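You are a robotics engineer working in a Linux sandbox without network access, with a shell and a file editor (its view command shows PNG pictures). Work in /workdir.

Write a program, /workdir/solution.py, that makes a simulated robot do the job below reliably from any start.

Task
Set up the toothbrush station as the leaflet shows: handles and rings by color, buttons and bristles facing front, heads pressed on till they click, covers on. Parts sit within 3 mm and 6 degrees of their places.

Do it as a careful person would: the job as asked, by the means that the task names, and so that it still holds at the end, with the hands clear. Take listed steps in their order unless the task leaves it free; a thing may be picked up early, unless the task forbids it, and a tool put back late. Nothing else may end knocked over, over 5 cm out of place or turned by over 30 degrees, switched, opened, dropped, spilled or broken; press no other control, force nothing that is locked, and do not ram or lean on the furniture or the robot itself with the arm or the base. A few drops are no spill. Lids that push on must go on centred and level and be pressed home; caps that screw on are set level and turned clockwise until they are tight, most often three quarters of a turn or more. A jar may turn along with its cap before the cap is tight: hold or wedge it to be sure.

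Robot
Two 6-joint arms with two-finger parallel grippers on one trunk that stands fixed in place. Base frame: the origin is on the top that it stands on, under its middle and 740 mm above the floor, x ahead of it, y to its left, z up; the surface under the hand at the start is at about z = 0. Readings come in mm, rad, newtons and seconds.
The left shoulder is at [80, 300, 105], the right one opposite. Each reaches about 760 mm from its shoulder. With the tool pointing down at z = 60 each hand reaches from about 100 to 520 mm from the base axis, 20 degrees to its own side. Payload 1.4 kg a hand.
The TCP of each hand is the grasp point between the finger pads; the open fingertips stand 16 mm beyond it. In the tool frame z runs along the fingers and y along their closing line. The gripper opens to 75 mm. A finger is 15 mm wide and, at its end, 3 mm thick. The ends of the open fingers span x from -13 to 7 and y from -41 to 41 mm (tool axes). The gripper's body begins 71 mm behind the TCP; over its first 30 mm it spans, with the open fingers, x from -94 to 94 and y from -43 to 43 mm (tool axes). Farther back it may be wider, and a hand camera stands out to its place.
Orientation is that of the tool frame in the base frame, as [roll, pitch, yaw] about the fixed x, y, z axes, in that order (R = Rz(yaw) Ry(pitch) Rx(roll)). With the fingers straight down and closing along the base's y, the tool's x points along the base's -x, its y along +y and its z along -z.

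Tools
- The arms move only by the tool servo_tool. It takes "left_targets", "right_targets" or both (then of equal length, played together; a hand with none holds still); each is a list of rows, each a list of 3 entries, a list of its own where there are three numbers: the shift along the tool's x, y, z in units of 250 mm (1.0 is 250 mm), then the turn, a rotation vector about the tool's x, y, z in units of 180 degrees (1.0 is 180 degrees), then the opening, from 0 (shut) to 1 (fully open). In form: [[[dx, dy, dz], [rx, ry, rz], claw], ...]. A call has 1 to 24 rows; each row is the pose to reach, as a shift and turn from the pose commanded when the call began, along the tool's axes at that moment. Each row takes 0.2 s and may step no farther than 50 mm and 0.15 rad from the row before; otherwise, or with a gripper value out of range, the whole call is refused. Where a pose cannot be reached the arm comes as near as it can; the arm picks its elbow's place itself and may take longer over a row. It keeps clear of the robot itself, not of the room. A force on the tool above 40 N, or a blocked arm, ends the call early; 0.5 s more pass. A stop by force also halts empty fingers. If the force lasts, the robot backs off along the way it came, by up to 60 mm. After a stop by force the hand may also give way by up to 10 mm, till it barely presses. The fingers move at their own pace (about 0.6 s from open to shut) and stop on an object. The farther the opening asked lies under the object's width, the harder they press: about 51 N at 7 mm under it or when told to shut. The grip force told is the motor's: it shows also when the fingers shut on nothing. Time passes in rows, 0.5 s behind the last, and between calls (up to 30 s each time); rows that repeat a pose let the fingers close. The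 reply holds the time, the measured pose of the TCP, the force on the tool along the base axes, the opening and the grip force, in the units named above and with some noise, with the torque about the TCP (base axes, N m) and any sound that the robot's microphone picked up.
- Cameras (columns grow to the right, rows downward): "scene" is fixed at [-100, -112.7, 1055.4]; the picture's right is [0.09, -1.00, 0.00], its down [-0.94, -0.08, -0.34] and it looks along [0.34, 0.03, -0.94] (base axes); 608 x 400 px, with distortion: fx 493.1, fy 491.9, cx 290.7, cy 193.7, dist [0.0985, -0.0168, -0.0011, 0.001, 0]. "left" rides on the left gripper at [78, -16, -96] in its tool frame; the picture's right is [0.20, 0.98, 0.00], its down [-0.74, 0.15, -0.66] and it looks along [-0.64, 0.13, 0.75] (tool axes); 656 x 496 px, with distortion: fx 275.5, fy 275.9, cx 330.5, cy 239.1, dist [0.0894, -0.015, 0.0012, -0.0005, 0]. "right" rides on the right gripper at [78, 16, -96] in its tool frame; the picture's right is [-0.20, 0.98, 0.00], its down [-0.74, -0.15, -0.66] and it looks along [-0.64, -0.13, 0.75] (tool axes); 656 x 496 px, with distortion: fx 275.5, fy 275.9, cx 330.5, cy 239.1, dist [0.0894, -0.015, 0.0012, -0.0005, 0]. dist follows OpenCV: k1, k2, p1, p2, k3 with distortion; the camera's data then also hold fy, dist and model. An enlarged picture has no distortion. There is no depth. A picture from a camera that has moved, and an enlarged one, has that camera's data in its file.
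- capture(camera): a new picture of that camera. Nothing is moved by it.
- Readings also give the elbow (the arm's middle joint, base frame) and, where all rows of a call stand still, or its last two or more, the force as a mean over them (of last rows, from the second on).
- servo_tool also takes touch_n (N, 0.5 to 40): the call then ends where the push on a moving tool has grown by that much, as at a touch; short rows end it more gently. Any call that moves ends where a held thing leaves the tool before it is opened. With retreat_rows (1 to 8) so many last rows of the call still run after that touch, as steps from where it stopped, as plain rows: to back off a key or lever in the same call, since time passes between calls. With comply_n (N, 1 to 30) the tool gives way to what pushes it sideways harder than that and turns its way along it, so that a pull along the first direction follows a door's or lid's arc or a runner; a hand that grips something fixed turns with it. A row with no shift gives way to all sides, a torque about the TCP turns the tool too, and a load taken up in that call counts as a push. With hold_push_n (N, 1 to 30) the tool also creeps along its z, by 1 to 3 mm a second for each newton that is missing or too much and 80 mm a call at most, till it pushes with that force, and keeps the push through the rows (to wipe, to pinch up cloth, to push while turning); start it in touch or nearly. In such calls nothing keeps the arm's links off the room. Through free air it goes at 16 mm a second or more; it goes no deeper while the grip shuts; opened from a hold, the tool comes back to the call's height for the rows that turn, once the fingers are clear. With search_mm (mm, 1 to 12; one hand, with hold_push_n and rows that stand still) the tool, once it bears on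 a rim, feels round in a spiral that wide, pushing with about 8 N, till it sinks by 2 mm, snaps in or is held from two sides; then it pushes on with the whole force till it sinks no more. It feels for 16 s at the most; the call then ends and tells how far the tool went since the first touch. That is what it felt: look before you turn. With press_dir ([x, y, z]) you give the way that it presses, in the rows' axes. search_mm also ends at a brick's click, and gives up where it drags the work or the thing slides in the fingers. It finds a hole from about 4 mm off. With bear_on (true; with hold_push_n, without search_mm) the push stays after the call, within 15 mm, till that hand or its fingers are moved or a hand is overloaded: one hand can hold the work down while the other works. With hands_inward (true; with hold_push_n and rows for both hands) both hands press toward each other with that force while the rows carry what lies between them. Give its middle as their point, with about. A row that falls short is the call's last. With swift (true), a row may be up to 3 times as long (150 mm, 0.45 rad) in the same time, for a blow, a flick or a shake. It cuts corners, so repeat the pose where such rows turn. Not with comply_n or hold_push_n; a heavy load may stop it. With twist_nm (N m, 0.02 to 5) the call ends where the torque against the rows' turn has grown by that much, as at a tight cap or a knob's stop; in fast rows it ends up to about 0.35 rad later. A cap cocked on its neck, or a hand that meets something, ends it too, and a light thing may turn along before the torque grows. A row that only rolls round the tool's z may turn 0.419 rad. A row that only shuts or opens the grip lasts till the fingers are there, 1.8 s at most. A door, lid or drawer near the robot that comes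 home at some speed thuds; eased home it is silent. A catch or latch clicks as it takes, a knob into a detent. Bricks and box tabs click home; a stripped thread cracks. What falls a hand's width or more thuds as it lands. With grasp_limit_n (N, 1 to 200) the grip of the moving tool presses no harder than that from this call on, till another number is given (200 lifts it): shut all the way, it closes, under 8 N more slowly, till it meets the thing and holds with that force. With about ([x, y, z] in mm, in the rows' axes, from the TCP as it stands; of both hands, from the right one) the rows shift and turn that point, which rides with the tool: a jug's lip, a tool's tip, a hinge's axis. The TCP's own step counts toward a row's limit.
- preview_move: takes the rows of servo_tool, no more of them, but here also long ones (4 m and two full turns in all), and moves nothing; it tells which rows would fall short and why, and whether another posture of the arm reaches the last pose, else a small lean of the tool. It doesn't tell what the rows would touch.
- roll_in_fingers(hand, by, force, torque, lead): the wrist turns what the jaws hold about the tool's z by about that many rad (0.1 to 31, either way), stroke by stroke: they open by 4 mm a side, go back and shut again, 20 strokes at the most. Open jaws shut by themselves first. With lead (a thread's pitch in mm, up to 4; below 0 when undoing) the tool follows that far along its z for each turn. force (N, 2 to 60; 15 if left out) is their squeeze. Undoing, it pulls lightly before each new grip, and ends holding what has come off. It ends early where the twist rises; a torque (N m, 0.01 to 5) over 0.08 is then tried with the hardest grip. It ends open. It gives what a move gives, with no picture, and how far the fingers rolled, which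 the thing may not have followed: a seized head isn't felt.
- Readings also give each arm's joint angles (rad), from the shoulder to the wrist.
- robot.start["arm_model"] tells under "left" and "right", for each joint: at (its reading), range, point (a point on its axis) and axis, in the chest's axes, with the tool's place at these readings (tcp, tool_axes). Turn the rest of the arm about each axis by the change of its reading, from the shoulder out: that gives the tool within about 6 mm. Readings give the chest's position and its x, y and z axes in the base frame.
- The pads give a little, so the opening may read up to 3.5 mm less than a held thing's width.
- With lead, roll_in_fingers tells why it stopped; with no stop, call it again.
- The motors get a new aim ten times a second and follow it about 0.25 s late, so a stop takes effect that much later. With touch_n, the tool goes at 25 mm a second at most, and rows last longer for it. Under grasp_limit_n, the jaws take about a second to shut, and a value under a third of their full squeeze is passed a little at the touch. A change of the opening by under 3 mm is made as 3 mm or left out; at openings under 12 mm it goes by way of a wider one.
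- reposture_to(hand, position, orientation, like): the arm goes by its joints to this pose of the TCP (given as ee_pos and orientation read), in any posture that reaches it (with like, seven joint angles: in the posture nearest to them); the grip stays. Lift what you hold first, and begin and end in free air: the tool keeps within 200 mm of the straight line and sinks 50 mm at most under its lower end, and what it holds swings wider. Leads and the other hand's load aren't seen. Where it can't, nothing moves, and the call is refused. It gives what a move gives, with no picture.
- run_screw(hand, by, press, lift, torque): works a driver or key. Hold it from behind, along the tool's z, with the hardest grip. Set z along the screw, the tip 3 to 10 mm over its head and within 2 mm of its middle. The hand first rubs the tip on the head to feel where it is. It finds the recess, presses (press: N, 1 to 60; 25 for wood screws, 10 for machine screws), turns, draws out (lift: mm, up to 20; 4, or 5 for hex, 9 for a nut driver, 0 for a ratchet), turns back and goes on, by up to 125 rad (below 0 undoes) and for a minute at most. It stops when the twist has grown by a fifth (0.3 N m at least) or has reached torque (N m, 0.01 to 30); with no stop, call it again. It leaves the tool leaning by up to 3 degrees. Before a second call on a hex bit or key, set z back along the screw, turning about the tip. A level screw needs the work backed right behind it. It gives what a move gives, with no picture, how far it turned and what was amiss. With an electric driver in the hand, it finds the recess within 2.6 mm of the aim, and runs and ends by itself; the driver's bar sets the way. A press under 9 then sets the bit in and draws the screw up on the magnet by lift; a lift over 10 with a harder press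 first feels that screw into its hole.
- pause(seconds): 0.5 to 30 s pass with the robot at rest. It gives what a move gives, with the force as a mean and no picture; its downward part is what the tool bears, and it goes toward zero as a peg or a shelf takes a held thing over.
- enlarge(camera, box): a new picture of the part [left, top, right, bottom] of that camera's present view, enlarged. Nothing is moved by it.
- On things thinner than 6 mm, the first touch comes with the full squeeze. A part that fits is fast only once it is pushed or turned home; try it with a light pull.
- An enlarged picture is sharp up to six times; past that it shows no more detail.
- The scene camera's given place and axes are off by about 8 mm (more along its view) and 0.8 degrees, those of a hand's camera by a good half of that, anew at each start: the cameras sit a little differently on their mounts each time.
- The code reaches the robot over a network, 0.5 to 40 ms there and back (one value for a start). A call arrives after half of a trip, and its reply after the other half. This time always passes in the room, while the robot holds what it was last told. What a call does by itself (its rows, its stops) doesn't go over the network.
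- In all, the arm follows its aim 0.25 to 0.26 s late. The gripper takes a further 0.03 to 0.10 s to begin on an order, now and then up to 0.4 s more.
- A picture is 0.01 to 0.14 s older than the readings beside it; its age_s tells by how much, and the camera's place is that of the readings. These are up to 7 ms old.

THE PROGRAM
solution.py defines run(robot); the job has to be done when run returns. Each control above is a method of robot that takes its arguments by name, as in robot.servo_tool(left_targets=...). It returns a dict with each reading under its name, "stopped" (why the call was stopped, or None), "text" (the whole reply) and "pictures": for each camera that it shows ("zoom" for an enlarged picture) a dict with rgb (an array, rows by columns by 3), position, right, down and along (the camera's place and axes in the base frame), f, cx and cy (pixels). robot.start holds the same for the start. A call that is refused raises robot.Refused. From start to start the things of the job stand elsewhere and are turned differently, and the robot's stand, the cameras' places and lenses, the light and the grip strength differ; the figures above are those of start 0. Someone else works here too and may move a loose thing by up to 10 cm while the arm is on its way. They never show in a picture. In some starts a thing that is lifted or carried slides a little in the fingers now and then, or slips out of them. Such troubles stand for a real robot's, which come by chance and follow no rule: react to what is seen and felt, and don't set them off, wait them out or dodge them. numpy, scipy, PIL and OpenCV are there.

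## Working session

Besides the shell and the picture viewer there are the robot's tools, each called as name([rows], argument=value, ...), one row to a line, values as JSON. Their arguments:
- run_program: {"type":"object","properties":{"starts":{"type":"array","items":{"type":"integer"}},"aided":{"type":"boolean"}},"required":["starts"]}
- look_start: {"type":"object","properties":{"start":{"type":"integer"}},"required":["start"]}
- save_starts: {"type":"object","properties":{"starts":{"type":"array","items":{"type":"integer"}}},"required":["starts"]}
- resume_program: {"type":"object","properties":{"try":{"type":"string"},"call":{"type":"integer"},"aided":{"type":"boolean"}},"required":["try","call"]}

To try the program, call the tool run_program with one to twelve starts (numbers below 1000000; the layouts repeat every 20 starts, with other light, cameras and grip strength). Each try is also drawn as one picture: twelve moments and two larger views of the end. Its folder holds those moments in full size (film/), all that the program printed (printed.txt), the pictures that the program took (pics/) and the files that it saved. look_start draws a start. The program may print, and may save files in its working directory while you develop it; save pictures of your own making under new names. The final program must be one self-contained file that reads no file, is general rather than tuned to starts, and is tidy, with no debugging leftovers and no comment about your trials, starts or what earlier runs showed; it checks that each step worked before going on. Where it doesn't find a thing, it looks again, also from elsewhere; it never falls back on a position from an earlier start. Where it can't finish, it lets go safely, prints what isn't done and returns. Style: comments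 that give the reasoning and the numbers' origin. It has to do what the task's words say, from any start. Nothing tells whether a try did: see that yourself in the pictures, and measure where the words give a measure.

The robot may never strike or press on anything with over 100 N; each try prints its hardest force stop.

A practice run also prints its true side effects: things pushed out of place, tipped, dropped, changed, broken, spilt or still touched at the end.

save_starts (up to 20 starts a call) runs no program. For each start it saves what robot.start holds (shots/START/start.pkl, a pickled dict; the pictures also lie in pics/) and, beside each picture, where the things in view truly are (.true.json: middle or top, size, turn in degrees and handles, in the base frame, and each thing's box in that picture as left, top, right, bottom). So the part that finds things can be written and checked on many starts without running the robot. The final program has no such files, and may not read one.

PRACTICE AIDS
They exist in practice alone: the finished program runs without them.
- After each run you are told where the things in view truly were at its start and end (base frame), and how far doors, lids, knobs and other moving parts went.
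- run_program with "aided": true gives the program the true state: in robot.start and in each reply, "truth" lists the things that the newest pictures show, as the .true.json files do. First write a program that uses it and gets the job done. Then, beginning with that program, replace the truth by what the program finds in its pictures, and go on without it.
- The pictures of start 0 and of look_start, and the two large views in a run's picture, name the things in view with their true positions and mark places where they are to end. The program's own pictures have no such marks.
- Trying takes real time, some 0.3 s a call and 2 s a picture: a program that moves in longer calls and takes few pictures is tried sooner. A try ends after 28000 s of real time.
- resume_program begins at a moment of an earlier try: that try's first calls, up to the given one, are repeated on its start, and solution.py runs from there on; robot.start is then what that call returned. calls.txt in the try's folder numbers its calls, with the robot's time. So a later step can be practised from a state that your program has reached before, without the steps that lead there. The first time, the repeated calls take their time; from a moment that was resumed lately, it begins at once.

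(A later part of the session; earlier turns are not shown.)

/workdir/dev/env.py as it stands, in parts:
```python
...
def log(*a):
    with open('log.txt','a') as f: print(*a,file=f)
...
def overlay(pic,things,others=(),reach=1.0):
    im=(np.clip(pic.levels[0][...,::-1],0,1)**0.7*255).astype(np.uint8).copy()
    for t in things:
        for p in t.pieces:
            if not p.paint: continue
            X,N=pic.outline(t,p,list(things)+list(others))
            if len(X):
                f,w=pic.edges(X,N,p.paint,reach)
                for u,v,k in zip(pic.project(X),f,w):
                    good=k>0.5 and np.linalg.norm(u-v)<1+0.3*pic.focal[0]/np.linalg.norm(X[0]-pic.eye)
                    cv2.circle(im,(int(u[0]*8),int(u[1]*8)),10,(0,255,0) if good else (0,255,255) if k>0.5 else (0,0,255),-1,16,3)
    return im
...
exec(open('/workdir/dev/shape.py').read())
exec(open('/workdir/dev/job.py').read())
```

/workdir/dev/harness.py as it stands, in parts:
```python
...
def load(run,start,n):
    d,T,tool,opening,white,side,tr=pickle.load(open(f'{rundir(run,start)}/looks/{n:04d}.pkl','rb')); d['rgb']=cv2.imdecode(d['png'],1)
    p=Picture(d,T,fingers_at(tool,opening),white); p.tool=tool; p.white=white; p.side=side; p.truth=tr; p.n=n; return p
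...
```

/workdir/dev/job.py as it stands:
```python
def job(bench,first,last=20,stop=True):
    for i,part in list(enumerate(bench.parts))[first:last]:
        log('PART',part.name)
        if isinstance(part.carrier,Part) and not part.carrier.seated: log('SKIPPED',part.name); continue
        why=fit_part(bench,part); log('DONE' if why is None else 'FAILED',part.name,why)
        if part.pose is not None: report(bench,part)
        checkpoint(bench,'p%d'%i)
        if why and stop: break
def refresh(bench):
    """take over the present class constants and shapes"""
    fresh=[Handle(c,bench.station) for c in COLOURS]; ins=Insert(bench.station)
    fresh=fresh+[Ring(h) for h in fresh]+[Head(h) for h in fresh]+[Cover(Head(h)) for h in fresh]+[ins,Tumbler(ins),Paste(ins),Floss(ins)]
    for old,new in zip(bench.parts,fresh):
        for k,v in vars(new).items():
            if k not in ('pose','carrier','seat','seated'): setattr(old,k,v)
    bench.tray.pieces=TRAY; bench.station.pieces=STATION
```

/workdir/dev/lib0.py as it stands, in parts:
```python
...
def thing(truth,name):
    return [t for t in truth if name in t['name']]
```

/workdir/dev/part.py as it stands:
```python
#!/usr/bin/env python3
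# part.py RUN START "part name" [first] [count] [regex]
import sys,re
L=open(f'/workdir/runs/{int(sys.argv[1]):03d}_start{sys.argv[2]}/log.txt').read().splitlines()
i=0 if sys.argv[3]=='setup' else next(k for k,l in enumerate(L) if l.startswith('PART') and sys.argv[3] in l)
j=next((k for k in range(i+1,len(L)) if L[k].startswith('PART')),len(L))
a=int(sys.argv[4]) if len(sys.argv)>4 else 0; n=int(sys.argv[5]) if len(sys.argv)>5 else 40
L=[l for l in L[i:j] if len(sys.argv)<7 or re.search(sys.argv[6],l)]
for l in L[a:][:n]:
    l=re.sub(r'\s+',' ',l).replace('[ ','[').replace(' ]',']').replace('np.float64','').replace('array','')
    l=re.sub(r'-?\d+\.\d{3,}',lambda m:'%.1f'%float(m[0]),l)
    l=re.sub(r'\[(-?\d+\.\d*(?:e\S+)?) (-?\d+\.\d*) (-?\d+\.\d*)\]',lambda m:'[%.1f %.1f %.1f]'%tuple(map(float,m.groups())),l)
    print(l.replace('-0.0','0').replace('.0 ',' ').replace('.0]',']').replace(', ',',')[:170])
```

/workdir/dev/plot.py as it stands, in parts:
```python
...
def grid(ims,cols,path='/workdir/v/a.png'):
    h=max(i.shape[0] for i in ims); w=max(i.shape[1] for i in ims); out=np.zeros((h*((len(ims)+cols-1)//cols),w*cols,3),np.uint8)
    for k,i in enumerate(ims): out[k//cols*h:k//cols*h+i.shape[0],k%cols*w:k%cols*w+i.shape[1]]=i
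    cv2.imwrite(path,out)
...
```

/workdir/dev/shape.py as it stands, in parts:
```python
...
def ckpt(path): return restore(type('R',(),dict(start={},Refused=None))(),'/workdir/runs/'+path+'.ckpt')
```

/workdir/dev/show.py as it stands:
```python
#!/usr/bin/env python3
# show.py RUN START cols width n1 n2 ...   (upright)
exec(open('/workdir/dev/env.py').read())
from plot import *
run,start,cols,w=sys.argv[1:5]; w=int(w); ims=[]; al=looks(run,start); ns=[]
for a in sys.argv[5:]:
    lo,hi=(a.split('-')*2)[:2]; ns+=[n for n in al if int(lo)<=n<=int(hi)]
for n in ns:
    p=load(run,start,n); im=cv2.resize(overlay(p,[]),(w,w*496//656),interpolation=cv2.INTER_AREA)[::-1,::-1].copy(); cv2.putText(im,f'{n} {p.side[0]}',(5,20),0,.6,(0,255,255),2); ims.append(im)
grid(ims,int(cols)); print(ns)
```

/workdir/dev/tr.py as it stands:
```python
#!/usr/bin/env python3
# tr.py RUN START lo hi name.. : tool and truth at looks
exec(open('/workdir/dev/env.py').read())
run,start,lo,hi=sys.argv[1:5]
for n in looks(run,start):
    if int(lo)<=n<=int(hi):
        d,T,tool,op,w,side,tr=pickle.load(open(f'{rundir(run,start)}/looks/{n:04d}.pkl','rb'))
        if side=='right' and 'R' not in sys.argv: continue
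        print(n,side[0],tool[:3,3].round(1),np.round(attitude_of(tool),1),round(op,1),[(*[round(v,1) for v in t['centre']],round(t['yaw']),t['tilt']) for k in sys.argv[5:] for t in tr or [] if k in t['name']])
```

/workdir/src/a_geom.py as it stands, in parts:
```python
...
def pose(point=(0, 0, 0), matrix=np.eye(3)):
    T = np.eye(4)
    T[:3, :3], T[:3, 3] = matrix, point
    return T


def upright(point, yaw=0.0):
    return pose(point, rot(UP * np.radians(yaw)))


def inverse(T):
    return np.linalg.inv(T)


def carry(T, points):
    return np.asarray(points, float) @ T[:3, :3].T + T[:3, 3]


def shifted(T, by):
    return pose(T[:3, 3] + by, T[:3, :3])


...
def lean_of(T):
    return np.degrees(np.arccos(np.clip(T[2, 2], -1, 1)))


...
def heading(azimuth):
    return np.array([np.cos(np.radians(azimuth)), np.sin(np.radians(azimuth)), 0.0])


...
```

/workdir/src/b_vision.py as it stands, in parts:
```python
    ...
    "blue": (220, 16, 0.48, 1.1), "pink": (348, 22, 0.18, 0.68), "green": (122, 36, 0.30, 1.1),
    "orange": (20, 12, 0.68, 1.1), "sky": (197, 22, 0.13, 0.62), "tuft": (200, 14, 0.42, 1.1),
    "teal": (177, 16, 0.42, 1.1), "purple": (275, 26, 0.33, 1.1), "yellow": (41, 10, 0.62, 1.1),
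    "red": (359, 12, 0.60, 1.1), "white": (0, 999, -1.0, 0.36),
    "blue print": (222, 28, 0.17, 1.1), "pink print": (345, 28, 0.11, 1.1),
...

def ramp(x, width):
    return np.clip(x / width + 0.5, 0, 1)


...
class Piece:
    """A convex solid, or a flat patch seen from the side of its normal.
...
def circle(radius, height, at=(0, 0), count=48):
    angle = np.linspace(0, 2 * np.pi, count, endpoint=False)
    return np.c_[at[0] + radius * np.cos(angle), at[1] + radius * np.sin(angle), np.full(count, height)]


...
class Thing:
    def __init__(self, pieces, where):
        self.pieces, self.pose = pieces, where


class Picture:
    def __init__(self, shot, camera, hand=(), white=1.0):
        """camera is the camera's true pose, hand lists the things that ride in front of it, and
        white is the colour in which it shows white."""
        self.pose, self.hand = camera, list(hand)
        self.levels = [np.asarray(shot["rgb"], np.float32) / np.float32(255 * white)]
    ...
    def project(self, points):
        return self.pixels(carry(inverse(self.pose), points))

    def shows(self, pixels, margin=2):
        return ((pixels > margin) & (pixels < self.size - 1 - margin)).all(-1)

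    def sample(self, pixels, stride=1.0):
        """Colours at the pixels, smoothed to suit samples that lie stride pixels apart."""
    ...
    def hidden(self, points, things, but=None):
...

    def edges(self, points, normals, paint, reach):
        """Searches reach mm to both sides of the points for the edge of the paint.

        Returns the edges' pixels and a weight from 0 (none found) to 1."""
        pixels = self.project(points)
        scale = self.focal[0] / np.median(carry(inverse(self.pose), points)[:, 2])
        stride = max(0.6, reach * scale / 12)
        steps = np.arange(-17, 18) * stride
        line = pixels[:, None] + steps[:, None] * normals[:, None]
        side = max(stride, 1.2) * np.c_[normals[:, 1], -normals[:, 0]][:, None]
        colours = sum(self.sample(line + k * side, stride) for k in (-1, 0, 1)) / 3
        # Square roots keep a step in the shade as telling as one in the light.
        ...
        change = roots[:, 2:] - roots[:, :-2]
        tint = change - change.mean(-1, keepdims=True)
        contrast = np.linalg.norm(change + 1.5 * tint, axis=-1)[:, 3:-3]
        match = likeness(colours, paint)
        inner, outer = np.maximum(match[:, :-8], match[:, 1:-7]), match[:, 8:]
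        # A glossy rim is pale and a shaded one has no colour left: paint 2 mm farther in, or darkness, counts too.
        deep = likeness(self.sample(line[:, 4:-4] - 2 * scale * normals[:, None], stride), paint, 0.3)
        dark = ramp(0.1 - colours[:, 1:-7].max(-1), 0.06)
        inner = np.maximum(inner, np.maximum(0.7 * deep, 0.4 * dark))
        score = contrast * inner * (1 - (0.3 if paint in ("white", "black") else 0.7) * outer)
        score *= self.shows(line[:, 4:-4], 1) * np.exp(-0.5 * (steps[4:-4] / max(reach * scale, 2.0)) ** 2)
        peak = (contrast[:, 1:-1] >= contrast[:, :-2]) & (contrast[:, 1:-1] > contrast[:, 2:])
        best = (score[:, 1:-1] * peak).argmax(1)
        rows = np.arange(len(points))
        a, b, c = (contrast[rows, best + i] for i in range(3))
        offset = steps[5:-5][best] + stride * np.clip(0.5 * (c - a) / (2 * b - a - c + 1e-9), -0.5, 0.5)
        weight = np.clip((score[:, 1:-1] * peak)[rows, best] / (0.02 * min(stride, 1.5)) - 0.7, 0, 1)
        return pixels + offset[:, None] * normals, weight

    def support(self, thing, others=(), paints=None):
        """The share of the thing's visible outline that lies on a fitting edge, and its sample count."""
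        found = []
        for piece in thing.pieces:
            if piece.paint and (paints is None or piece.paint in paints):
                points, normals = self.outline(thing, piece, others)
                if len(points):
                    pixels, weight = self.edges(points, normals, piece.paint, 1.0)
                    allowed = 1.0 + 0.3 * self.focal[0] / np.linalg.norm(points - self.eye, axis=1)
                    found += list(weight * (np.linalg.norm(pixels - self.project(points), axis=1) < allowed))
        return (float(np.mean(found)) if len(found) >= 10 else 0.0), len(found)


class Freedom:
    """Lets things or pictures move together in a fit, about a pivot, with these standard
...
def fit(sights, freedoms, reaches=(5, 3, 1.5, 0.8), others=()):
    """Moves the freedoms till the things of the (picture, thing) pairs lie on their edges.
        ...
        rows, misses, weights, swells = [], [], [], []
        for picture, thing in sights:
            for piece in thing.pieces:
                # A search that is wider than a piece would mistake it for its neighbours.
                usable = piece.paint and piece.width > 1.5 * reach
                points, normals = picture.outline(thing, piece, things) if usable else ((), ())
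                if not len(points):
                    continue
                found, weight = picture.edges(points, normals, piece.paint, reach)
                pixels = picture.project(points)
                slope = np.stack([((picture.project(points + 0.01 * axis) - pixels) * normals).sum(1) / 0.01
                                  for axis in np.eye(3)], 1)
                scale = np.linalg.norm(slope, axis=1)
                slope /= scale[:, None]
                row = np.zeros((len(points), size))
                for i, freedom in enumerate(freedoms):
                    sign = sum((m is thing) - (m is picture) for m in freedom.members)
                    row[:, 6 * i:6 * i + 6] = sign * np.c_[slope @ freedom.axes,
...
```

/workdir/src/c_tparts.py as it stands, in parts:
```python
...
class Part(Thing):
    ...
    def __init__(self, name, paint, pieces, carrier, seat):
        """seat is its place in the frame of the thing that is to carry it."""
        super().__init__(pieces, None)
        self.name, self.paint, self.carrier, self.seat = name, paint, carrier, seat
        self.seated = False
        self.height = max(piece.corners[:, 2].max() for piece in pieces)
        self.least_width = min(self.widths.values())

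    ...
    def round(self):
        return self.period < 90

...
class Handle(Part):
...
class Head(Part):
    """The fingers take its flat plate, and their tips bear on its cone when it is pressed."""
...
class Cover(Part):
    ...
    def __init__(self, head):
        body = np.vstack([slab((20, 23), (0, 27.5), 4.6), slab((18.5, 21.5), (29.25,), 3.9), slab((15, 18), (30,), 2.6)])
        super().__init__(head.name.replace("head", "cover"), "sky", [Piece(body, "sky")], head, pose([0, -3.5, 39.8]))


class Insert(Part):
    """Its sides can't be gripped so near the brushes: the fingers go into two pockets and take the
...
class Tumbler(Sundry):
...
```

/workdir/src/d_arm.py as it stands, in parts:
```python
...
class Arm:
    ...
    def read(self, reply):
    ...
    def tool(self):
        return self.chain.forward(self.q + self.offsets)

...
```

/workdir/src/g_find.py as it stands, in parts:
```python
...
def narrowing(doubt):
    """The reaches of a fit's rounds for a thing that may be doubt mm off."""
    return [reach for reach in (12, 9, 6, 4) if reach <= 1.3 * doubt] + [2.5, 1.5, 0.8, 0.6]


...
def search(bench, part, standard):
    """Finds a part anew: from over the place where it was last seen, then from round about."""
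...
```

View /workdir/v/a.png

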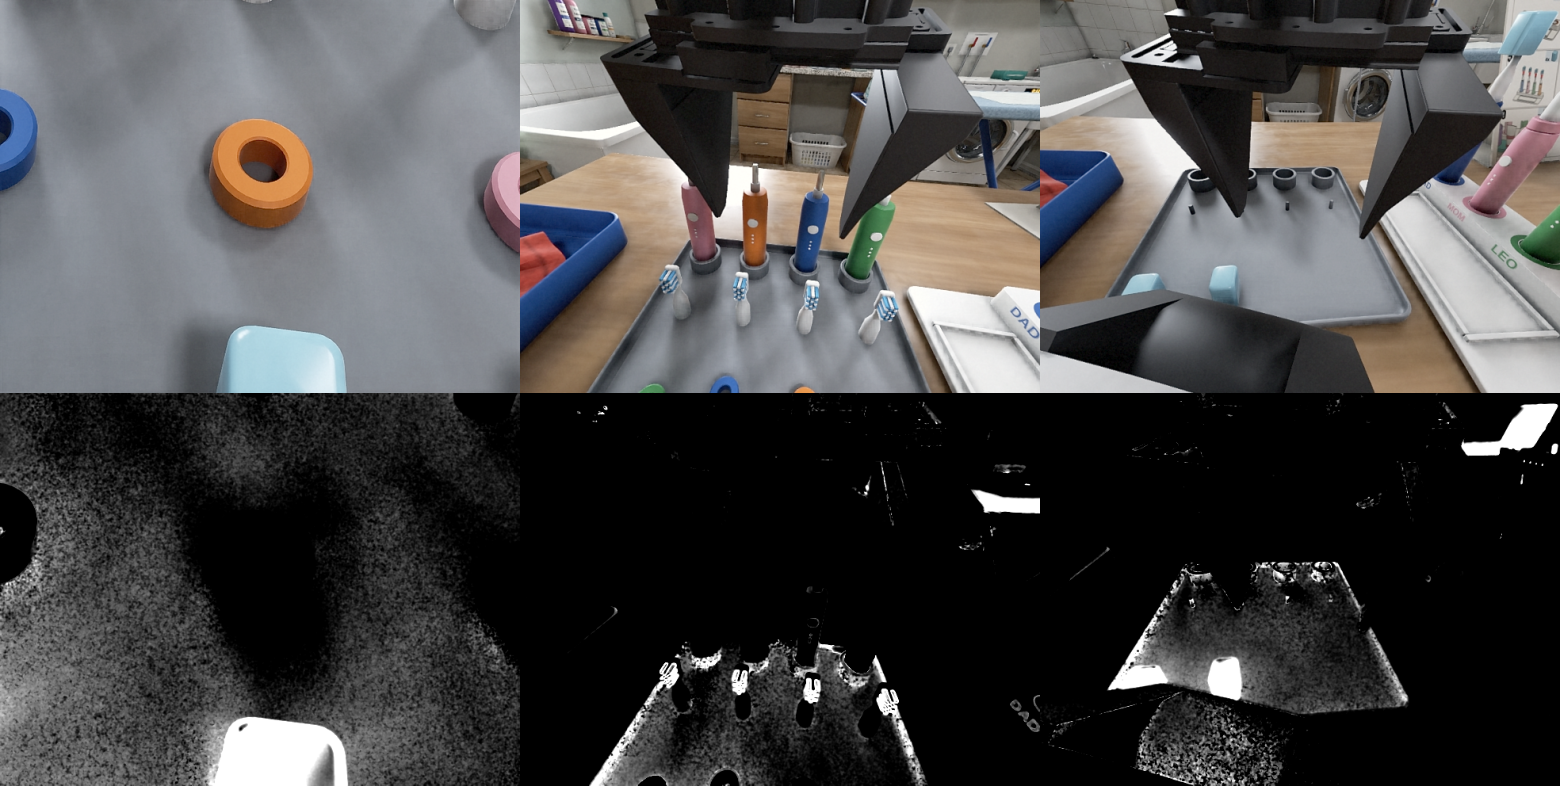

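```bash
cd /workdir; cat > dev/t.py <<'E'
exec(open('/workdir/dev/env.py').read())
import re
def hsv(c): return cv2.cvtColor(c.reshape(-1,1,3).astype(np.float32),cv2.COLOR_RGB2HSV).reshape(-1,3)
cov=Cover(Head(Handle('blue',None)))
for s in (1,2,3,4,5,6,7,9,10,11,13):
    L=open(f'/workdir/runs/028_start{s}/log.txt').read().splitlines(); A=[];B=[]
    for l in L:
        m=re.match(r'  scan cover.*\] (\S+) \(array\(\[([^\]]*)\]\), (-?\d+)\) (\d+)',l)
        if m and float(m[1])>0.85:
            p=load(28,s,int(m[4])); T=upright(np.array(m[2].split(','),float),int(m[3]))
            pts=carry(T,np.random.uniform([-8,-9,3],[8,9,28],(300,3))); u=p.project(pts); A.append(hsv(p.sample(u[p.shows(u)],2)))
            pts=carry(T,circle(32,0,count=60)); pts=pts[~p.hidden(pts,[Thing(cov.pieces,T)])]; u=p.project(pts)
            if p.shows(u).any(): B.append(hsv(p.sample(u[p.shows(u)],2)))
    if A:
        A=np.vstack(A);B=np.vstack(B); f=lambda X:(np.percentile(X[:,0],[3,50,97]).round(),np.percentile(X[:,1],[3,50,97]).round(2))
        print(s,p.white,*f(A),'tray',*f(B))
E
python3 dev/t.py
```

```text
1 [1. 1. 1.] [193. 194. 198.] [0.12 0.29 0.38] tray [  8. 264. 356.] [0.01 0.02 0.11]
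2 [1.03 1.   0.99] [195. 197. 200.] [0.21 0.34 0.4 ] tray [201. 219. 276.] [0.02 0.05 0.15]
3 [1.02 1.   0.98] [195. 196. 200.] [0.2  0.28 0.38] tray [ 28. 259. 318.] [0.01 0.02 0.49]
4 [1. 1. 1.] [195. 196. 201.] [0.17 0.27 0.37] tray [215. 233. 253.] [0.04 0.06 0.09]
5 [1.06 1.   0.94] [185. 194. 199.] [0.19 0.27 0.39] tray [ 17.  31. 220.] [0.01 0.06 0.15]
6 [1.05 1.   0.98] [191. 196. 200.] [0.13 0.23 0.33] tray [  1. 337. 358.] [0.02 0.03 0.09]
7 [1. 1. 1.] [193. 194. 200.] [0.13 0.25 0.34] tray [ 27. 290. 333.] [0.02 0.03 0.54]
9 [1.01 1.   0.98] [192. 194. 197.] [0.27 0.33 0.39] tray [184. 201. 301.] [0.02 0.04 0.09]
10 [1.02 1.   0.99] [194. 196. 201.] [0.13 0.25 0.36] tray [216. 284. 339.] [0.02 0.02 0.09]
11 [1.08 1.   0.95] [190. 194. 197.] [0.18 0.31 0.4 ] tray [ 35. 174. 206.] [0.01 0.03 0.09]
13 [0.97 1.   1.03] [195. 196. 202.] [0.18 0.32 0.44] tray [211. 216. 224.] [0.05 0.12 0.17]
```

```bash
cd /workdir; ls shots/0 shots/0/pics; python3 - <<'E'
import json,glob,numpy as np
for s in range(20):
    T={}
    for f in glob.glob(f'/workdir/shots/{s}/pics/*.true.json'):
        d=json.load(open(f)); d=d if isinstance(d,list) else d.get('things',d)
        for t in d: T.setdefault(t['name'],t)
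    g=lambda k:[(t['centre'][:2],t['size'][:2],round(t['yaw'])) for n,t in T.items() if k in n]
    print(s,g('brush tray'),g('sundries tray'),[x[::2] for x in g('insert')+g('tumbler')+g('paste')+g('floss')+g('blue brush')])
E
```

```text
shots/0:
pics
start.pkl

shots/0/pics:
000_left.json
000_left.png
000_left.true.json
000_right.json
000_right.png
000_right.true.json
000_scene.json
000_scene.png
000_scene.true.json
0 [] [] [([236.0, -435.0], -101), ([318.0, -518.0], -101), ([345.0, -385.0], -101), ([332.0, -450.0], -101), ([403.0, 160.0], -90)]
1 [] [] [([235.0, -459.0], -82), ([320.0, -529.0], 113), ([320.0, -376.0], -82), ([309.0, -437.0], 26), ([403.0, 160.0], -90)]
2 [] [] [([236.0, -555.0], -82), ([341.0, -608.0], -82), ([323.0, -473.0], -82), ([332.0, -538.0], -82), ([401.0, 65.0], -88)]
3 [] [] [([232.0, -452.0], -95), ([323.0, -526.0], -95), ([335.0, -391.0], -95), ([329.0, -457.0], -95), ([403.0, 160.0], -90)]
4 [] [] [([231.0, -459.0], -86), ([332.0, -518.0], -86), ([322.0, -382.0], -86), ([327.0, -448.0], -86), ([403.0, 160.0], -90)]
5 [] [] [([239.0, -412.0], -105), ([294.0, -491.0], 62), ([351.0, -370.0], -105), ([334.0, -434.0], -105), ([403.0, 210.0], -90)]
6 [] [] [([236.0, -399.0], -93), ([330.0, -469.0], -93), ([336.0, -333.0], -93), ([333.0, -399.0], -93), ([403.0, 210.0], -90)]
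7 [] [] [([233.0, -441.0], -90), ([330.0, -507.0], -90), ([331.0, -371.0], -90), ([330.0, -437.0], -90), ([403.0, 160.0], -90)]
8 [] [] [([239.0, -423.0], -94), ([332.0, -495.0], -94), ([340.0, -359.0], -94), ([336.0, -425.0], -94), ([403.0, 160.0], -90)]
9 [] [] [([232.0, -427.0], -89), ([330.0, -492.0], -89), ([329.0, -356.0], -89), ([230.0, -563.0], -31), ([403.0, 160.0], -90)]
10 [] [] [([245.0, -436.0], 97), ([334.0, -502.0], -89), ([331.0, -366.0], -89), ([332.0, -432.0], -89), ([401.0, 169.0], -90)]
11 [] [] [([189.0, -454.0], -87), ([265.0, -531.0], 21), ([281.0, -378.0], -87), ([285.0, -444.0], -87), ([353.0, 160.0], -90)]
12 [] [] [([240.0, -430.0], -90), ([337.0, -496.0], -90), ([337.0, -360.0], -90), ([335.0, -565.0], -56), ([403.0, 160.0], -90)]
13 [] [] [([183.0, -363.0], -83), ([287.0, -417.0], -83), ([278.0, -347.0], -83), ([353.0, 260.0], -90)]
14 [] [] [([239.0, -430.0], -89), ([337.0, -494.0], -89), ([334.0, -358.0], -89), ([336.0, -424.0], -89), ([403.0, 160.0], -90)]
15 [] [] [([235.0, -485.0], -72), ([334.0, -517.0], 25), ([306.0, -388.0], -72), ([326.0, -450.0], -72), ([403.0, 160.0], -90)]
16 [] [] [([240.0, -430.0], -90), ([337.0, -496.0], -90), ([337.0, -360.0], -90), ([337.0, -426.0], -90), ([403.0, 160.0], -90)]
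17 [] [] [([190.0, -430.0], -90), ([234.0, -569.0], 62), ([287.0, -360.0], -90), ([287.0, -426.0], -90), ([353.0, 160.0], -90)]
18 [] [] [([233.0, -434.0], -93), ([327.0, -505.0], -93), ([334.0, -369.0], -93), ([330.0, -435.0], -93), ([403.0, 169.0], -90)]
19 [] [] [([233.0, -433.0], -82), ([338.0, -485.0], -82), ([320.0, -350.0], -82), ([329.0, -416.0], -82), ([403.0, 160.0], -90)]
```

```bash
cd /workdir; python3 dev/part.py 28 11 "pink ring" 0 22; python3 dev/part.py 28 11 "orange ring" 0 20; python3 dev/tr.py 28 11 420 462 "orange name" "tray"
```

```text
PART pink ring
 restage right pink ring 5.3 ((90.0),(18.0)) [435 0.8 0] -15.0
 examine pink ring [242.9 92.9 6] 44.8 0.4 moved [10.8 -3 2.7] [0.2 0.1 3.9] 0.9 False 350
 examine pink ring [242.7 91.6 6.3] 45.2 1 moved [-0.3 -1.2 0.3] [0.6 0.2 0.4] 0.93 False 352
 gripped 20.2 [-0.6 1.4 -1.3] ((135.0),(17.9))
 examine pink ring [241.9 92.8 41.9] 45.2 1 moved [-1 -0.2 0.5] [0.5 -0.3 -0.1] 0.98 False 358
 examine pink ring [437.5 0.5 47.9] -16.8 3.1 moved [2.7 -1.1 -2.1] [2.4 -1.3 0.5] 0.88 True 360
 plan 3.55 ((90.0),(30.0)) ((-93.0),(30.1))
 examine pink ring [434.3 11.3 -1.7] -149.5 0.4 moved [0 10.3 -1.7] [0 -0.1 0.4] 0.95 False 370
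 examine pink ring [435.5 9.2 -1.7] -149.5 0.4 moved [0 0 0] [0 0 0] 0 True 372
 TROUBLE the pink ring isn't where it was 373
 scan pink ring [386.3 -42.72] 0.89 (([388.02,-46.38,0.78]),-148) 376
 restage right pink ring 4.9 ((90.0),(6.0)) [413 -65.2 0] -45.0
 examine pink ring [388.5 -60.2 0.6] -117.4 0.2 moved [3.3 -9 -0.1] [-0.1 -0.3 0.7] 0.92 True 380
 TROUBLE the pink ring can't be reached from this side 380
 TROUBLE the pink ring can't be gripped where it stands 380
 TROUBLE the pink ring can't be gripped where it stands 380
 TROUBLE the pink ring can't be gripped where it stands 380
 TROUBLE the pink ring can't be gripped where it stands 380
 TROUBLE the pink ring can't be gripped where it stands 380
FAILED pink ring the pink ring can't be gripped where it stands
 TRUTH [('station',229,-20,18,180,0),('ring',387,-42,5,-148,0)]
PART orange ring
 plan 3.46 ((90.0),(30.0)) ((-92.0),(30.5))
 examine orange ring [228 166.2 2.8] -71.4 1.2 moved [1.1 3.4 -0.7] [0 0.5 2] 0.78 True 425
 examine orange ring [228 166 2.4] -71 1.2 moved [-1.2 1.9 -0.4] [-0.1 0 0.4] 0.4 True 427
 TROUBLE the orange ring isn't where it was 428
 scan orange ring [221.98 168.21] 0.94 (([226.62,165.42,3.78]),-122) 431
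 plan 3.57 ((90.0),(30.0)) ((-92.0),(30.5))
 examine orange ring [228 165.4 3.6] -93.6 0.4 moved [1.4 0 -0.2] [0.3 -0.1 -1.3] 0.94 False 434
 examine orange ring [227.8 165.2 2.8] -93.7 0.4 moved [-1.3 1.9 -0.8] [0 0 -0.1] 0.48 True 436
 TROUBLE the orange ring isn't where it was 437
 scan orange ring [222.41 166.7] 0.94 (([226.71,165.9 ,3.82]),-121) 440
 plan 3.59 ((90.0),(30.0)) ((-92.0),(30.5))
 examine orange ring [228 165.7 3.4] -91.9 0 moved [1.3 -0.2 -0.5] [0.3 0.1 -1] 0.95 False 443
 examine orange ring [227.4 165.2 2.1] -92 0 moved [-1.7 1.6 -1.2] [0 0 -0.1] 0.36 True 445
 TROUBLE the orange ring isn't where it was 446
 scan orange ring [221.97 167.7] 0.94 (([226.81,165.92,3.78]),-123) 449
 plan 3.57 ((90.0),(30.0)) ((-92.0),(30.5))
 examine orange ring [227.8 165.8 3.3] -94.5 0.3 moved [1 -0.1 -0.5] [0.3 -0.1 -1.3] 0.96 False 452
 examine orange ring [227 165 1.5] -94.6 0.3 moved [-2 1.3 -1.8] [0 0 -0.1] 0.57 True 454
 gripped 19.4 [-1.3 -1 -2.3] ((-3.6),(29.7))
421 l [200.8 -47.4 207. ] [-92.5  30.8] 29.2 [(221.0, 171.0, 9.0, 105, 0)]
424 l [220.4 166.9  68.8] [16.6 30.5] 39.2 [(221.0, 171.0, 9.0, 105, 0)]
425 l [220.4 166.9  68.7] [16.7 30.5] 39.2 [(221.0, 171.0, 9.0, 105, 0)]
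427 l [223.8 166.3  33.9] [18.8 29.9] 39.2 [(221.0, 171.0, 9.0, 105, 0)]
430 l [210.5 178.4 125.4] [-38.3  18. ] 75.1 [(221.0, 171.0, 9.0, 105, 0)]
431 l [210.5 178.3 125.4] [-38.3  18. ] 75.1 [(221.0, 171.0, 9.0, 105, 0)]
433 l [222.  164.6  68. ] [-2.7 30.2] 40.0 [(221.0, 171.0, 9.0, 105, 0)]
434 l [222.  164.6  67.9] [-2.7 30.2] 40.0 [(221.0, 171.0, 9.0, 105, 0)]
436 l [223.1 165.3  35. ] [-3.8 29.7] 40.0 [(221.0, 171.0, 9.0, 105, 0)]
439 l [208.2 179.  123.6] [-39.2  17.4] 75.1 [(221.0, 171.0, 9.0, 105, 0)]
440 l [208.  179.3 123.4] [-39.4  17.3] 75.1 [(221.0, 171.0, 9.0, 105, 0)]
442 l [222.9 164.9  67.7] [-0.9 30.3] 40.0 [(221.0, 171.0, 9.0, 105, 0)]
443 l [223.  164.8  67.7] [-0.8 30.3] 40.0 [(221.0, 171.0, 9.0, 105, 0)]
445 l [222.1 166.4  35.6] [-2.1 29.7] 40.0 [(221.0, 171.0, 9.0, 105, 0)]
448 l [211.2 179.  124.6] [-38.6  17.6] 75.1 [(221.0, 171.0, 9.0, 105, 0)]
449 l [211.2 179.1 124.6] [-38.7  17.6] 75.1 [(221.0, 171.0, 9.0, 105, 0)]
451 l [222.8 166.3  67.4] [-3.4 30. ] 40.0 [(221.0, 171.0, 9.0, 105, 0)]
452 l [222.8 166.3  67.4] [-3.4 30. ] 40.0 [(221.0, 171.0, 9.0, 105, 0)]
454 l [222.6 166.8  35.2] [-4.8 30. ] 40.0 [(221.0, 171.0, 9.0, 105, 0)]
460 l [222.2 166.8  64.2] [-3.6 29.6] 19.4 [(221.0, 174.0, 50.0, 107, 0)]
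```

```bash
cd /workdir; python3 dev/show.py 28 11 3 500 425 427 454 460 379 380
```

```text
[425, 427, 454, 460, 379, 380]
```

View /workdir/v/a.png

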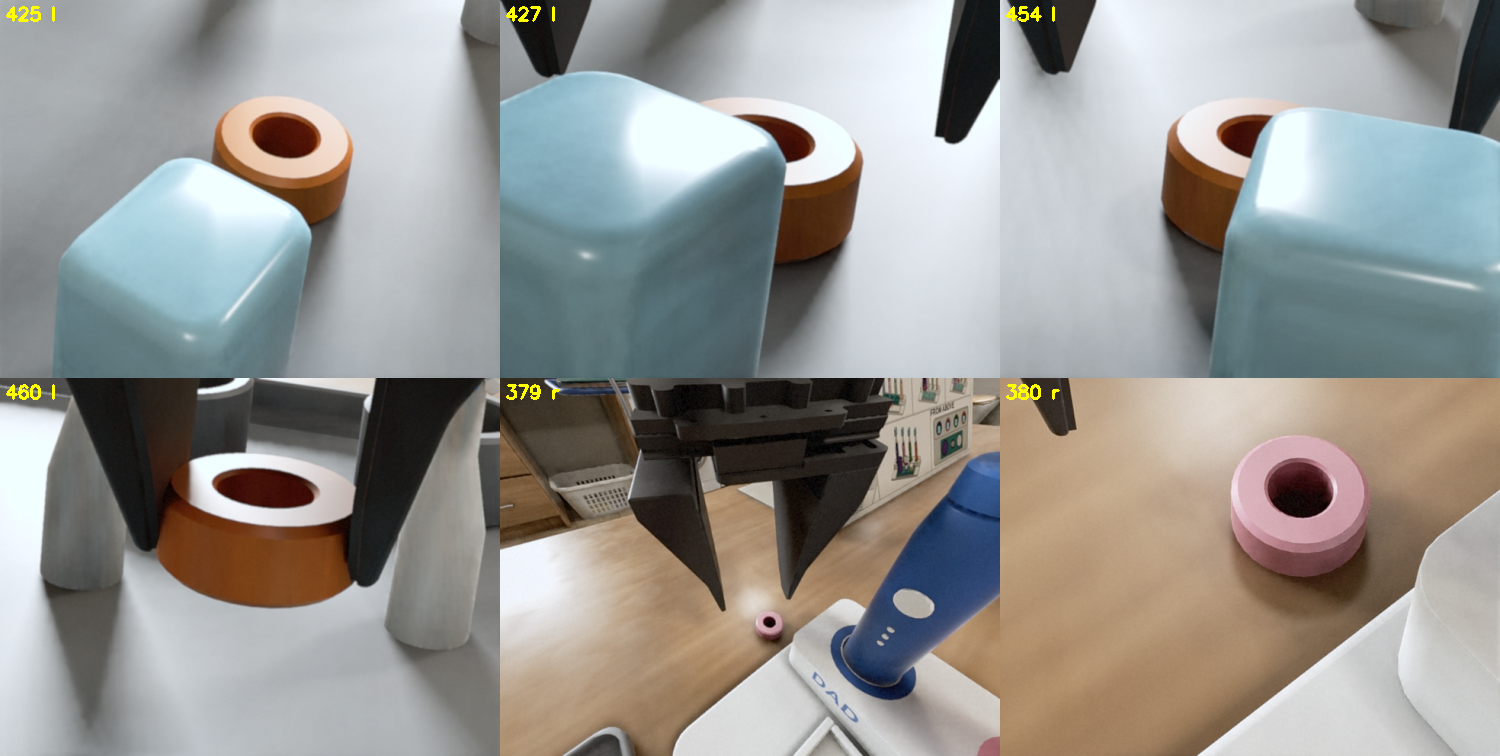

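```bash
cd /workdir; python3 - <<'E'
s=open('src/b_vision.py').read()
s=s.replace('"sky": (197, 22, 0.13, 0.62)','"sky": (196, 12, 0.13, 0.62)')
s=s.replace('''    def edges(self, points, normals, paint, reach):
        """Searches reach mm to both sides of the points for the edge of the paint.

''','''    def edges(self, points, normals, paint, reach, glossy=0.0):
        """Searches reach mm to both sides of the points for the edge of the paint, or of a glossy face.

''')
s=s.replace('''        inner = np.maximum(inner, np.maximum(0.7 * deep, 0.4 * dark))
''','''        inner = np.maximum(np.maximum(inner, 0.7 * deep), np.maximum(0.4 * dark, SHEEN * np.reshape(glossy, (-1, 1))))
''')
s=s.replace('''    def support(self, thing, others=(), paints=None):
''','''    def support(self, thing, others=(), paints=None, sheen=True):
''')
s=s.replace('''self.edges(points, normals, piece.paint, 1.0)
''','''self.edges(points, normals, piece.paint, 1.0, sheen * thing.on_top(points))
''')
s=s.replace('''picture.edges(points, normals, piece.paint, reach)
''','''picture.edges(points, normals, piece.paint, reach, thing.on_top(points))
''')
s=s.replace('''        self.pieces, self.pose = pieces, where

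''','''        self.pieces, self.pose = pieces, where
        self.height = max(piece.corners[:, 2].max() for piece in pieces)

    def on_top(self, points):
        """Which points lie on its top face. Seen aslant, that mirrors the room and loses its paint."""
        return carry(inverse(self.pose), points)[:, 2] > self.height - 1

''')
s=s.replace('''def ramp(x, width)''','''SHEEN = 0.5


def ramp(x, width)''')
open('src/b_vision.py','w').write(s)
s=open('src/c_tparts.py').read()
s=s.replace('''        self.height = max(piece.corners[:, 2].max() for piece in pieces)
''','')
open('src/c_tparts.py','w').write(s)
s=open('dev/env.py').read()
s=s.replace("f,w=pic.edges(X,N,p.paint,reach)","f,w=pic.edges(X,N,p.paint,reach,t.on_top(X))")
open('dev/env.py','w').write(s)
s=open('dev/job.py').read()
s+='''    for t in (bench.tray,bench.station): t.height=36
'''
open('dev/job.py','w').write(s)
E
cat > dev/reg.py <<'E'
# regression of examine on logged pictures: reg.py RUN kind-regex held|loose
exec(open('/workdir/dev/env.py').read())
import re
run=int(sys.argv[1]); kind=sys.argv[2]; held=sys.argv[3]=='held'
def cases():
    for d in sorted(glob.glob(f'/workdir/runs/{run:03d}_*')):
        s=d.split('start')[1]; L=open(d+'/log.txt').read().splitlines(); ck=None; seen=set()
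        for i,l in enumerate(L):
            if l.startswith('CHECKPOINT'): ck=l.split()[1]
            m=re.match(r'  examine (.*?) \[([^\]]*)\] (\S+) (\S+) moved .* (\S+) (True|False) (\d+)$',l)
            if m and re.search(kind,m[1]) and L[i-1].startswith('  gripped')==held:
                v=np.array(m[2].split(),float)
                if not held and v[2]>12 or (m[1],held or L[i-1][:6]) in seen: continue
                seen.add((m[1],held or L[i-1][:6]))
                yield s,ck,m[1],v,float(m[3]),float(m[5]),int(m[7]),next((k for k in L[i::-1] if k.startswith('  examine')and k is not l),None)
res={}
for s,ck,name,v,yaw,share,n,prev in cases():
    b=ckpt(f'{run:03d}_start{s}/{ck}'); refresh(b); part=next(p for p in b.parts if p.name==name); p=load(run,s,n)
    others=[t for t in b.things if t is not part and np.linalg.norm(t.pose[:2,3]-v[:2])>15]
    row=[]
    for SHEEN in (0,.5):
        start=upright(v,yaw)
        if held:
            loc=carry(inverse(p.tool),v); loc[1]=0; start=upright(carry(p.tool,loc),yaw)
        best=(0,None)
        for shift in [0*UP]+[2.4*heading(a) for a in range(0,360,60)]:
            seen=Thing(part.pieces,shifted(start,shift))
            fr=Freedom(seen,(3,.9,3),(1.5,3,1.5),p.tool[:3,3],p.tool[:3,:3]) if held else Freedom(seen,(3,3,2),(.8,.8,4))
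            fit([(p,seen)],[fr],narrowing(3),others); sh=p.support(seen,others)[0]
            if sh>=best[0]: best=sh,seen.pose
            if sh>.85: break
        row+=[best[0],lean_of(best[1])]
    res[(s,n)]=row
R=np.array(list(res.values())); print(kind,len(R),'mean',R.mean(0),'p10',np.percentile(R,10,axis=0),'p90',np.percentile(R,90,axis=0))
print('  ',[(k,np.round(r,2).tolist()) for k,r in res.items() if r[2]<.72 or r[3]>3][:9])
E
python3 dev/reg.py 28 ring held & python3 dev/reg.py 28 ring loose; wait;  (python3 dev/reg.py 28 insert held; python3 dev/reg.py 28 insert loose; python3 dev/reg.py 28 cover held)&  python3 dev/reg.py 28 tumbler held; python3 dev/reg.py 28 tumbler loose; python3 dev/reg.py 28 'floss|paste' loose; wait
```

```text
ring 35 mean [0.86 1.2  0.95 0.67] p10 [0.67 0.3  0.9  0.29] p90 [0.97 2.34 0.98 1.11]
   []
ring 72 mean [0.92 0.33 0.93 0.34] p10 [0.86 0.1  0.88 0.11] p90 [1.  0.7 1.  0.7]
   [(('11', 427), [0.4, 0.03, 0.71, 0.54]), (('3', 226), [0.4, 0.02, 0.4, 0.02]), (('7', 266), [0.06, 0.0, 0.06, 0.0])]
tumbler 5 mean [0.72 1.35 0.79 1.51] p10 [0.68 0.83 0.75 0.94] p90 [0.76 1.93 0.84 2.11]
   []
insert 5 mean [0.35 1.23 0.37 1.78] p10 [0.33 0.72 0.34 1.05] p90 [0.37 1.67 0.42 2.85]
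   [(('1', 656), [0.36, 1.78, 0.44, 3.65]), (('11', 871), [0.37, 1.25, 0.38, 1.3]), (('3', 739), [0.32, 1.29, 0.34, 1.4]), (('7', 719), [0.35, 0.36, 0.35, 0.89]), (('9', 733), [0.36, 1.5, 0.37, 1.64])]
tumbler 15 mean [0.88 0.87 0.89 0.89] p10 [0.77 0.6  0.81 0.59] p90 [0.94 1.21 0.95 1.25]
   []
insert 15 mean [0.91 0.73 0.92 0.72] p10 [0.83 0.49 0.87 0.49] p90 [0.96 1.01 0.96 1.01]
   []
cover 21 mean [0.85 1.03 0.9  0.94] p10 [0.72 0.36 0.81 0.23] p90 [0.98 1.81 0.99 1.79]
   [(('3', 582), [0.88, 4.15, 0.83, 4.22]), (('7', 564), [0.4, 1.81, 0.6, 0.32]), (('7', 656), [0.44, 0.84, 0.7, 1.04])]
floss|paste 30 mean [0.93 1.01 0.93 1.01] p10 [0.9  0.48 0.9  0.48] p90 [0.98 1.56 0.98 1.56]
   []
```

```bash
cd /workdir; grep -h "examine drip" runs/028_start{3,9}/log.txt | cut -c1-150 | sed 's/  */ /g'; cat > dev/t.py <<'E'
exec(open('/workdir/dev/env.py').read())
from plot import *
import re
ims=[]
ins=Insert(None)
for s,n,part in ((3,771,ins),(3,739,ins),(9,822,Tumbler(ins)),(9,838,Tumbler(ins)),(3,582,Cover(Head(Handle('blue',None)))),(7,564,Cover(Head(Handle('blue',None))))):
    L=[l for l in open(f'/workdir/runs/028_start{s}/log.txt').read().splitlines()]
    l=min((l for l in L if l.startswith('  examine')),key=lambda l:abs(int(l.split()[-1])-n)); n=int(l.split()[-1])
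    m=re.match(r'  examine (.*?) \[([^\]]*)\] (\S+)',l); v=np.array(m[2].split(),float)
    p=load(28,s,n)
    seen=Thing(part.pieces,upright(v,float(m[3])))
    fit([(p,seen)],[Freedom(seen,(3,3,3),2)],(6,4,2.5,1.5,.8,.6))
    print(s,n,(seen.pose[:3,3]-v),p.support(seen))
    ims.append(cv2.resize(overlay(p,[seen]),(520,393),interpolation=cv2.INTER_AREA)[::-1,::-1].copy())
grid(ims,3)
E
python3 dev/t.py
```

```text
 examine drip insert [ 241.42 -456.12 3.85] -94.1 0.4 moved [-0.24 -2.35 -0.19] [-0.59 -0.11 -0.24] 0.96 False 732
 examine drip insert [ 241.83 -456.39 3.69] -94.0 0.6 moved [ 0.4 -0.27 -0.16] [-0.22 0.04 0.03] 0.9 False 734
 examine drip insert [ 239.72 -455. 42.89] -94.2 1.0 moved [ 0.25 0.03 -0.35] [0.05 0.26 0.05] 0.94 False 739
 examine drip insert [456.77 -15.63 46.52] -29.8 0.5 moved [-1.23 1.81 0.44] [-0.22 0.33 -0.23] 0.69 True 741
 examine drip insert [455.73 -15.07 1.4 ] -30.6 0.4 moved [-1.81 -2.07 1.4 ] [ 0.09 0.37 -0.57] 1.0 False 751
 examine drip insert [455.38 -15.01 1.11] -30.6 0.4 moved [-0.35 0.05 -0.29] [-0.22 0.02 0.05] 0.99 False 753
 examine drip insert [453.32 -13.26 32.87] -30.7 1.7 moved [ 0.16 -0.05 -0.7 ] [-0.05 0.07 0.11] 0.98 False 758
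 examine drip insert [503.67 34.3 45.59] -89.6 0.3 moved [-0.05 -0.11 -0.06] [ 0.19 -0.1 -0.05] 0.95 False 760
 examine drip insert [503.01 30.3 1.09] -89.6 0.2 moved [1.44 0.12 1.09] [ 0.25 -0.01 0.59] 0.82 False 769
 examine drip insert [503.86 29.69 -0.15] -90.1 0.3 moved [-0.35 1.46 -1.24] [-0.04 0.29 -0.46] 0.65 True 771
 examine drip insert [503.05 30.13 1.05] -89.6 0.3 moved [ 0.88 -0.93 -0.16] [-0.03 0.1 0.43] 0.81 False 778
 examine drip insert [503.99 29.67 0.14] -90.1 0.4 moved [-0.25 1.62 -0.92] [-0.06 0.32 -0.56] 0.65 True 780
 examine drip insert [503.03 30.3 0.93] -89.6 0.3 moved [ 0.84 -1.41 0.89] [-0.19 0.02 0.4 ] 0.83 False 787
 examine drip insert [503.76 29.62 0.09] -90.1 0.4 moved [-0.47 1.4 -0.84] [-0.05 0.38 -0.48] 0.68 True 789
 examine drip insert [502.34 30.66 34.58] -89.5 1.7 moved [0.15 0.91 0.1 ] [-0.49 -0.28 -0.2 ] 0.7 True 793
 examine drip insert [ 225.82 -433.88 3.13] -90.0 0.7 moved [ 1.08 0.82 -2.92] [-0.33 0.11 0.66] 0.96 False 727
 examine drip insert [ 226.47 -433.77 3.27] -90.2 0.8 moved [0.65 0.11 0.14] [-0.14 -0.03 -0.11] 0.95 False 729
 examine drip insert [ 223.74 -432.73 43.42] -90.1 1.8 moved [ 0.68 -0.09 -0.3 ] [-0.06 0.39 -0.16] 0.95 False 733
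 examine drip insert [458.69 4.89 48.86] -0.1 0.7 moved [0.07 0.02 0. ] [-0.06 0.09 -0.15] 0.93 False 736
 examine drip insert [455.92 2.17 -1.16] 0.3 0.9 moved [-0.63 -2.08 -1.16] [ 0.2 0.89 -0.11] 1.0 False 746
 examine drip insert [456.38 1.33 -1.52] 0.2 0.7 moved [ 0.46 -0.84 -0.37] [-0.06 -0.25 -0.1 ] 0.99 False 748
 examine drip insert [453.17 3.74 28.4 ] 0.2 2.5 moved [ 0.19 -0.19 -0.35] [-0.04 0.07 -0.04] 0.95 False 754
 examine drip insert [501.85 72.08 42.03] -89.7 0.6 moved [-0. -0.06 -0.07] [-0. 0.04 0.02] 0.98 False 756
 examine drip insert [503.1 70.04 -3.22] -90.0 0.6 moved [ 1.49 0.02 -3.22] [0.59 0.03 0.5 ] 0.92 False 765
 examine drip insert [503.51 69.11 -3.54] -89.7 0.8 moved [ 0.41 -0.93 -0.32] [0.14 0.22 0.28] 0.85 False 767
 examine drip insert [500.55 71.21 34. ] -90.1 1.7 moved [ 0.54 -1.34 -0.88] [0.39 0.24 0.19] 0.8 True 772
3 771 [-0.56  0.18  0.25] (0.919218701208291, 328)
3 739 [ 0.02 -0.01  0.  ] (0.9453118947234707, 326)
9 822 [0.04 0.04 0.01] (0.834319526627219, 169)
9 838 [ 0.    0.   -0.02] (0.853448275862069, 232)
3 582 [-3.25 -0.44  0.67] (0.7005853549636639, 87)
7 564 [-0.36  2.99 -3.6 ] (0.40228123348769734, 81)
```

View /workdir/v/a.png

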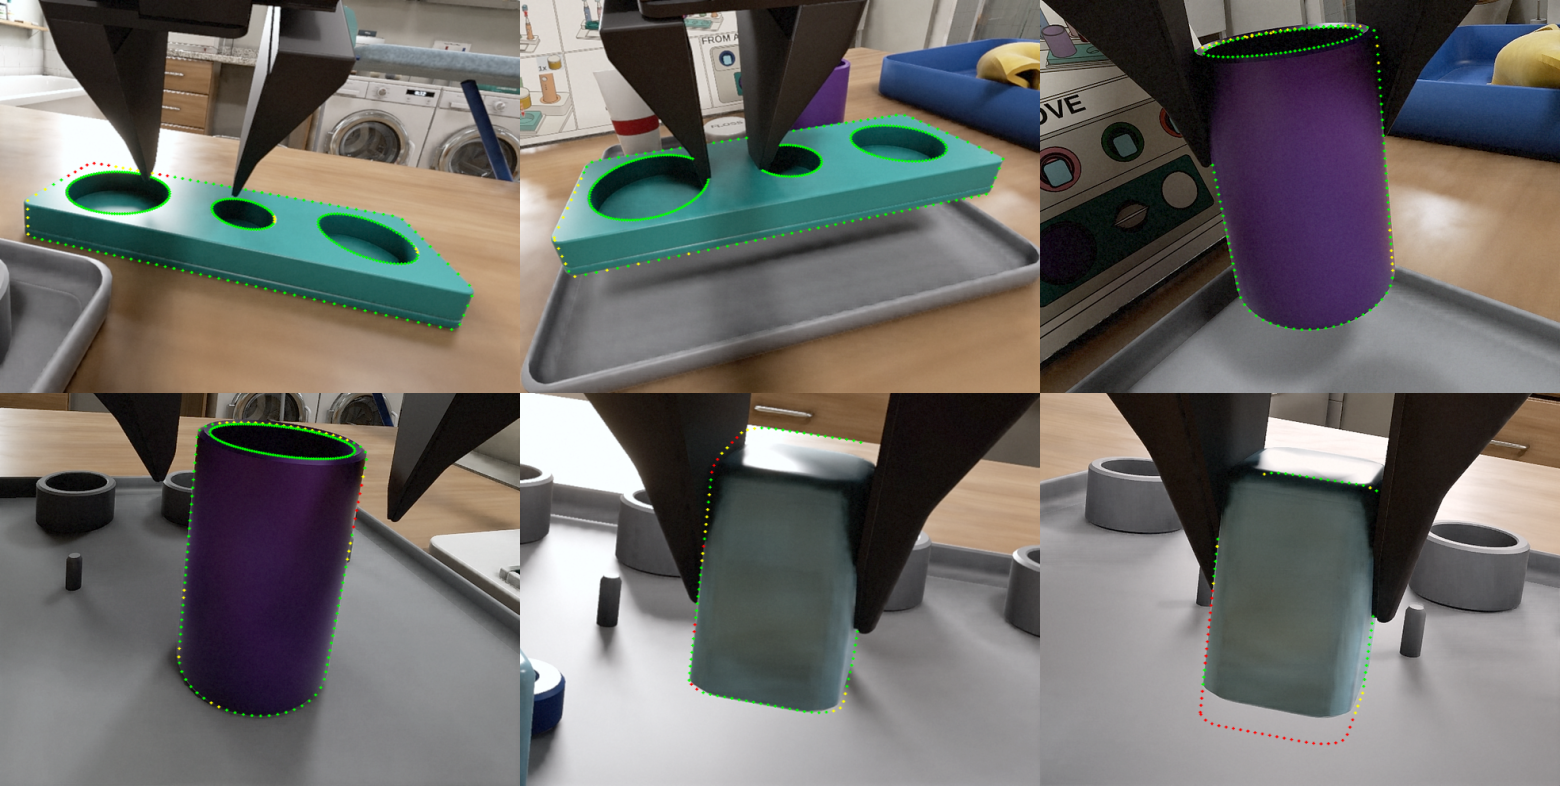

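```bash
cd /workdir; python3 - <<'E'
exec(open('/workdir/dev/env.py').read())
for s,n in ((3,582),(7,564),(7,656)):
    p=load(28,s,n); im=cv2.resize(cv2.GaussianBlur(p.levels[0],(0,0),2),(520,393))[::-1,::-1].copy(); h=cv2.cvtColor(im,cv2.COLOR_RGB2HSV)
    print([h[y,x].round(2).tolist() for x,y in ((260,200),(260,290),(200,280),(315,280),(260,110))])
E
python3 - <<'E'
s=open('/workdir/src/b_vision.py').read()
s=s.replace('''"red": (359, 12, 0.60, 1.1),''','''"red": (359, 12, 0.60, 1.1), "dull sky": (165, 48, 0.07, 0.62),''')
open('/workdir/src/b_vision.py','w').write(s)
s=open('/workdir/src/c_tparts.py').read()
s=s.replace('[Piece(body, "sky")]','[Piece(body, "dull sky")]')
open('/workdir/src/c_tparts.py','w').write(s)
E
python3 dev/reg.py 28 cover held & python3 dev/reg.py 28 cover loose; wait
```

```text
[[154.1300048828125, 0.1599999964237213, 0.20999999344348907], [176.25, 0.20999999344348907, 0.18000000715255737], [174.4499969482422, 0.2199999988079071, 0.20000000298023224], [194.22999572753906, 0.3100000023841858, 0.3199999928474426], [151.3800048828125, 0.15000000596046448, 0.18000000715255737]]
[[136.5, 0.11999999731779099, 0.23000000417232513], [157.75, 0.1599999964237213, 0.2199999988079071], [157.27000427246094, 0.1599999964237213, 0.2199999988079071], [200.19000244140625, 0.20999999344348907, 0.5400000214576721], [156.27000427246094, 0.1599999964237213, 0.20999999344348907]]
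[[178.9499969482422, 0.17000000178813934, 0.27000001072883606], [183.75, 0.2199999988079071, 0.28999999165534973], [180.0, 0.1899999976158142, 0.27000001072883606], [192.82000732421875, 0.25, 0.5], [172.92999267578125, 0.20000000298023224, 0.2199999988079071]]
cover 21 mean [0.94 0.9  0.97 0.93] p10 [0.89 0.25 0.95 0.24] p90 [0.99 1.51 1.   1.83]
   [(('3', 582), [0.89, 4.13, 0.91, 4.14])]
cover 49 mean [0.92 0.4  0.93 0.4 ] p10 [0.86 0.12 0.86 0.12] p90 [1.   0.76 1.   0.76]
   [(('13', 729), [0.43, 0.32, 0.43, 0.32]), (('13', 770), [0.01, 0.07, 0.01, 0.07]), (('13', 782), [0.13, 0.03, 0.13, 0.03]), (('9', 600), [0.57, 0.18, 0.57, 0.18])]
```

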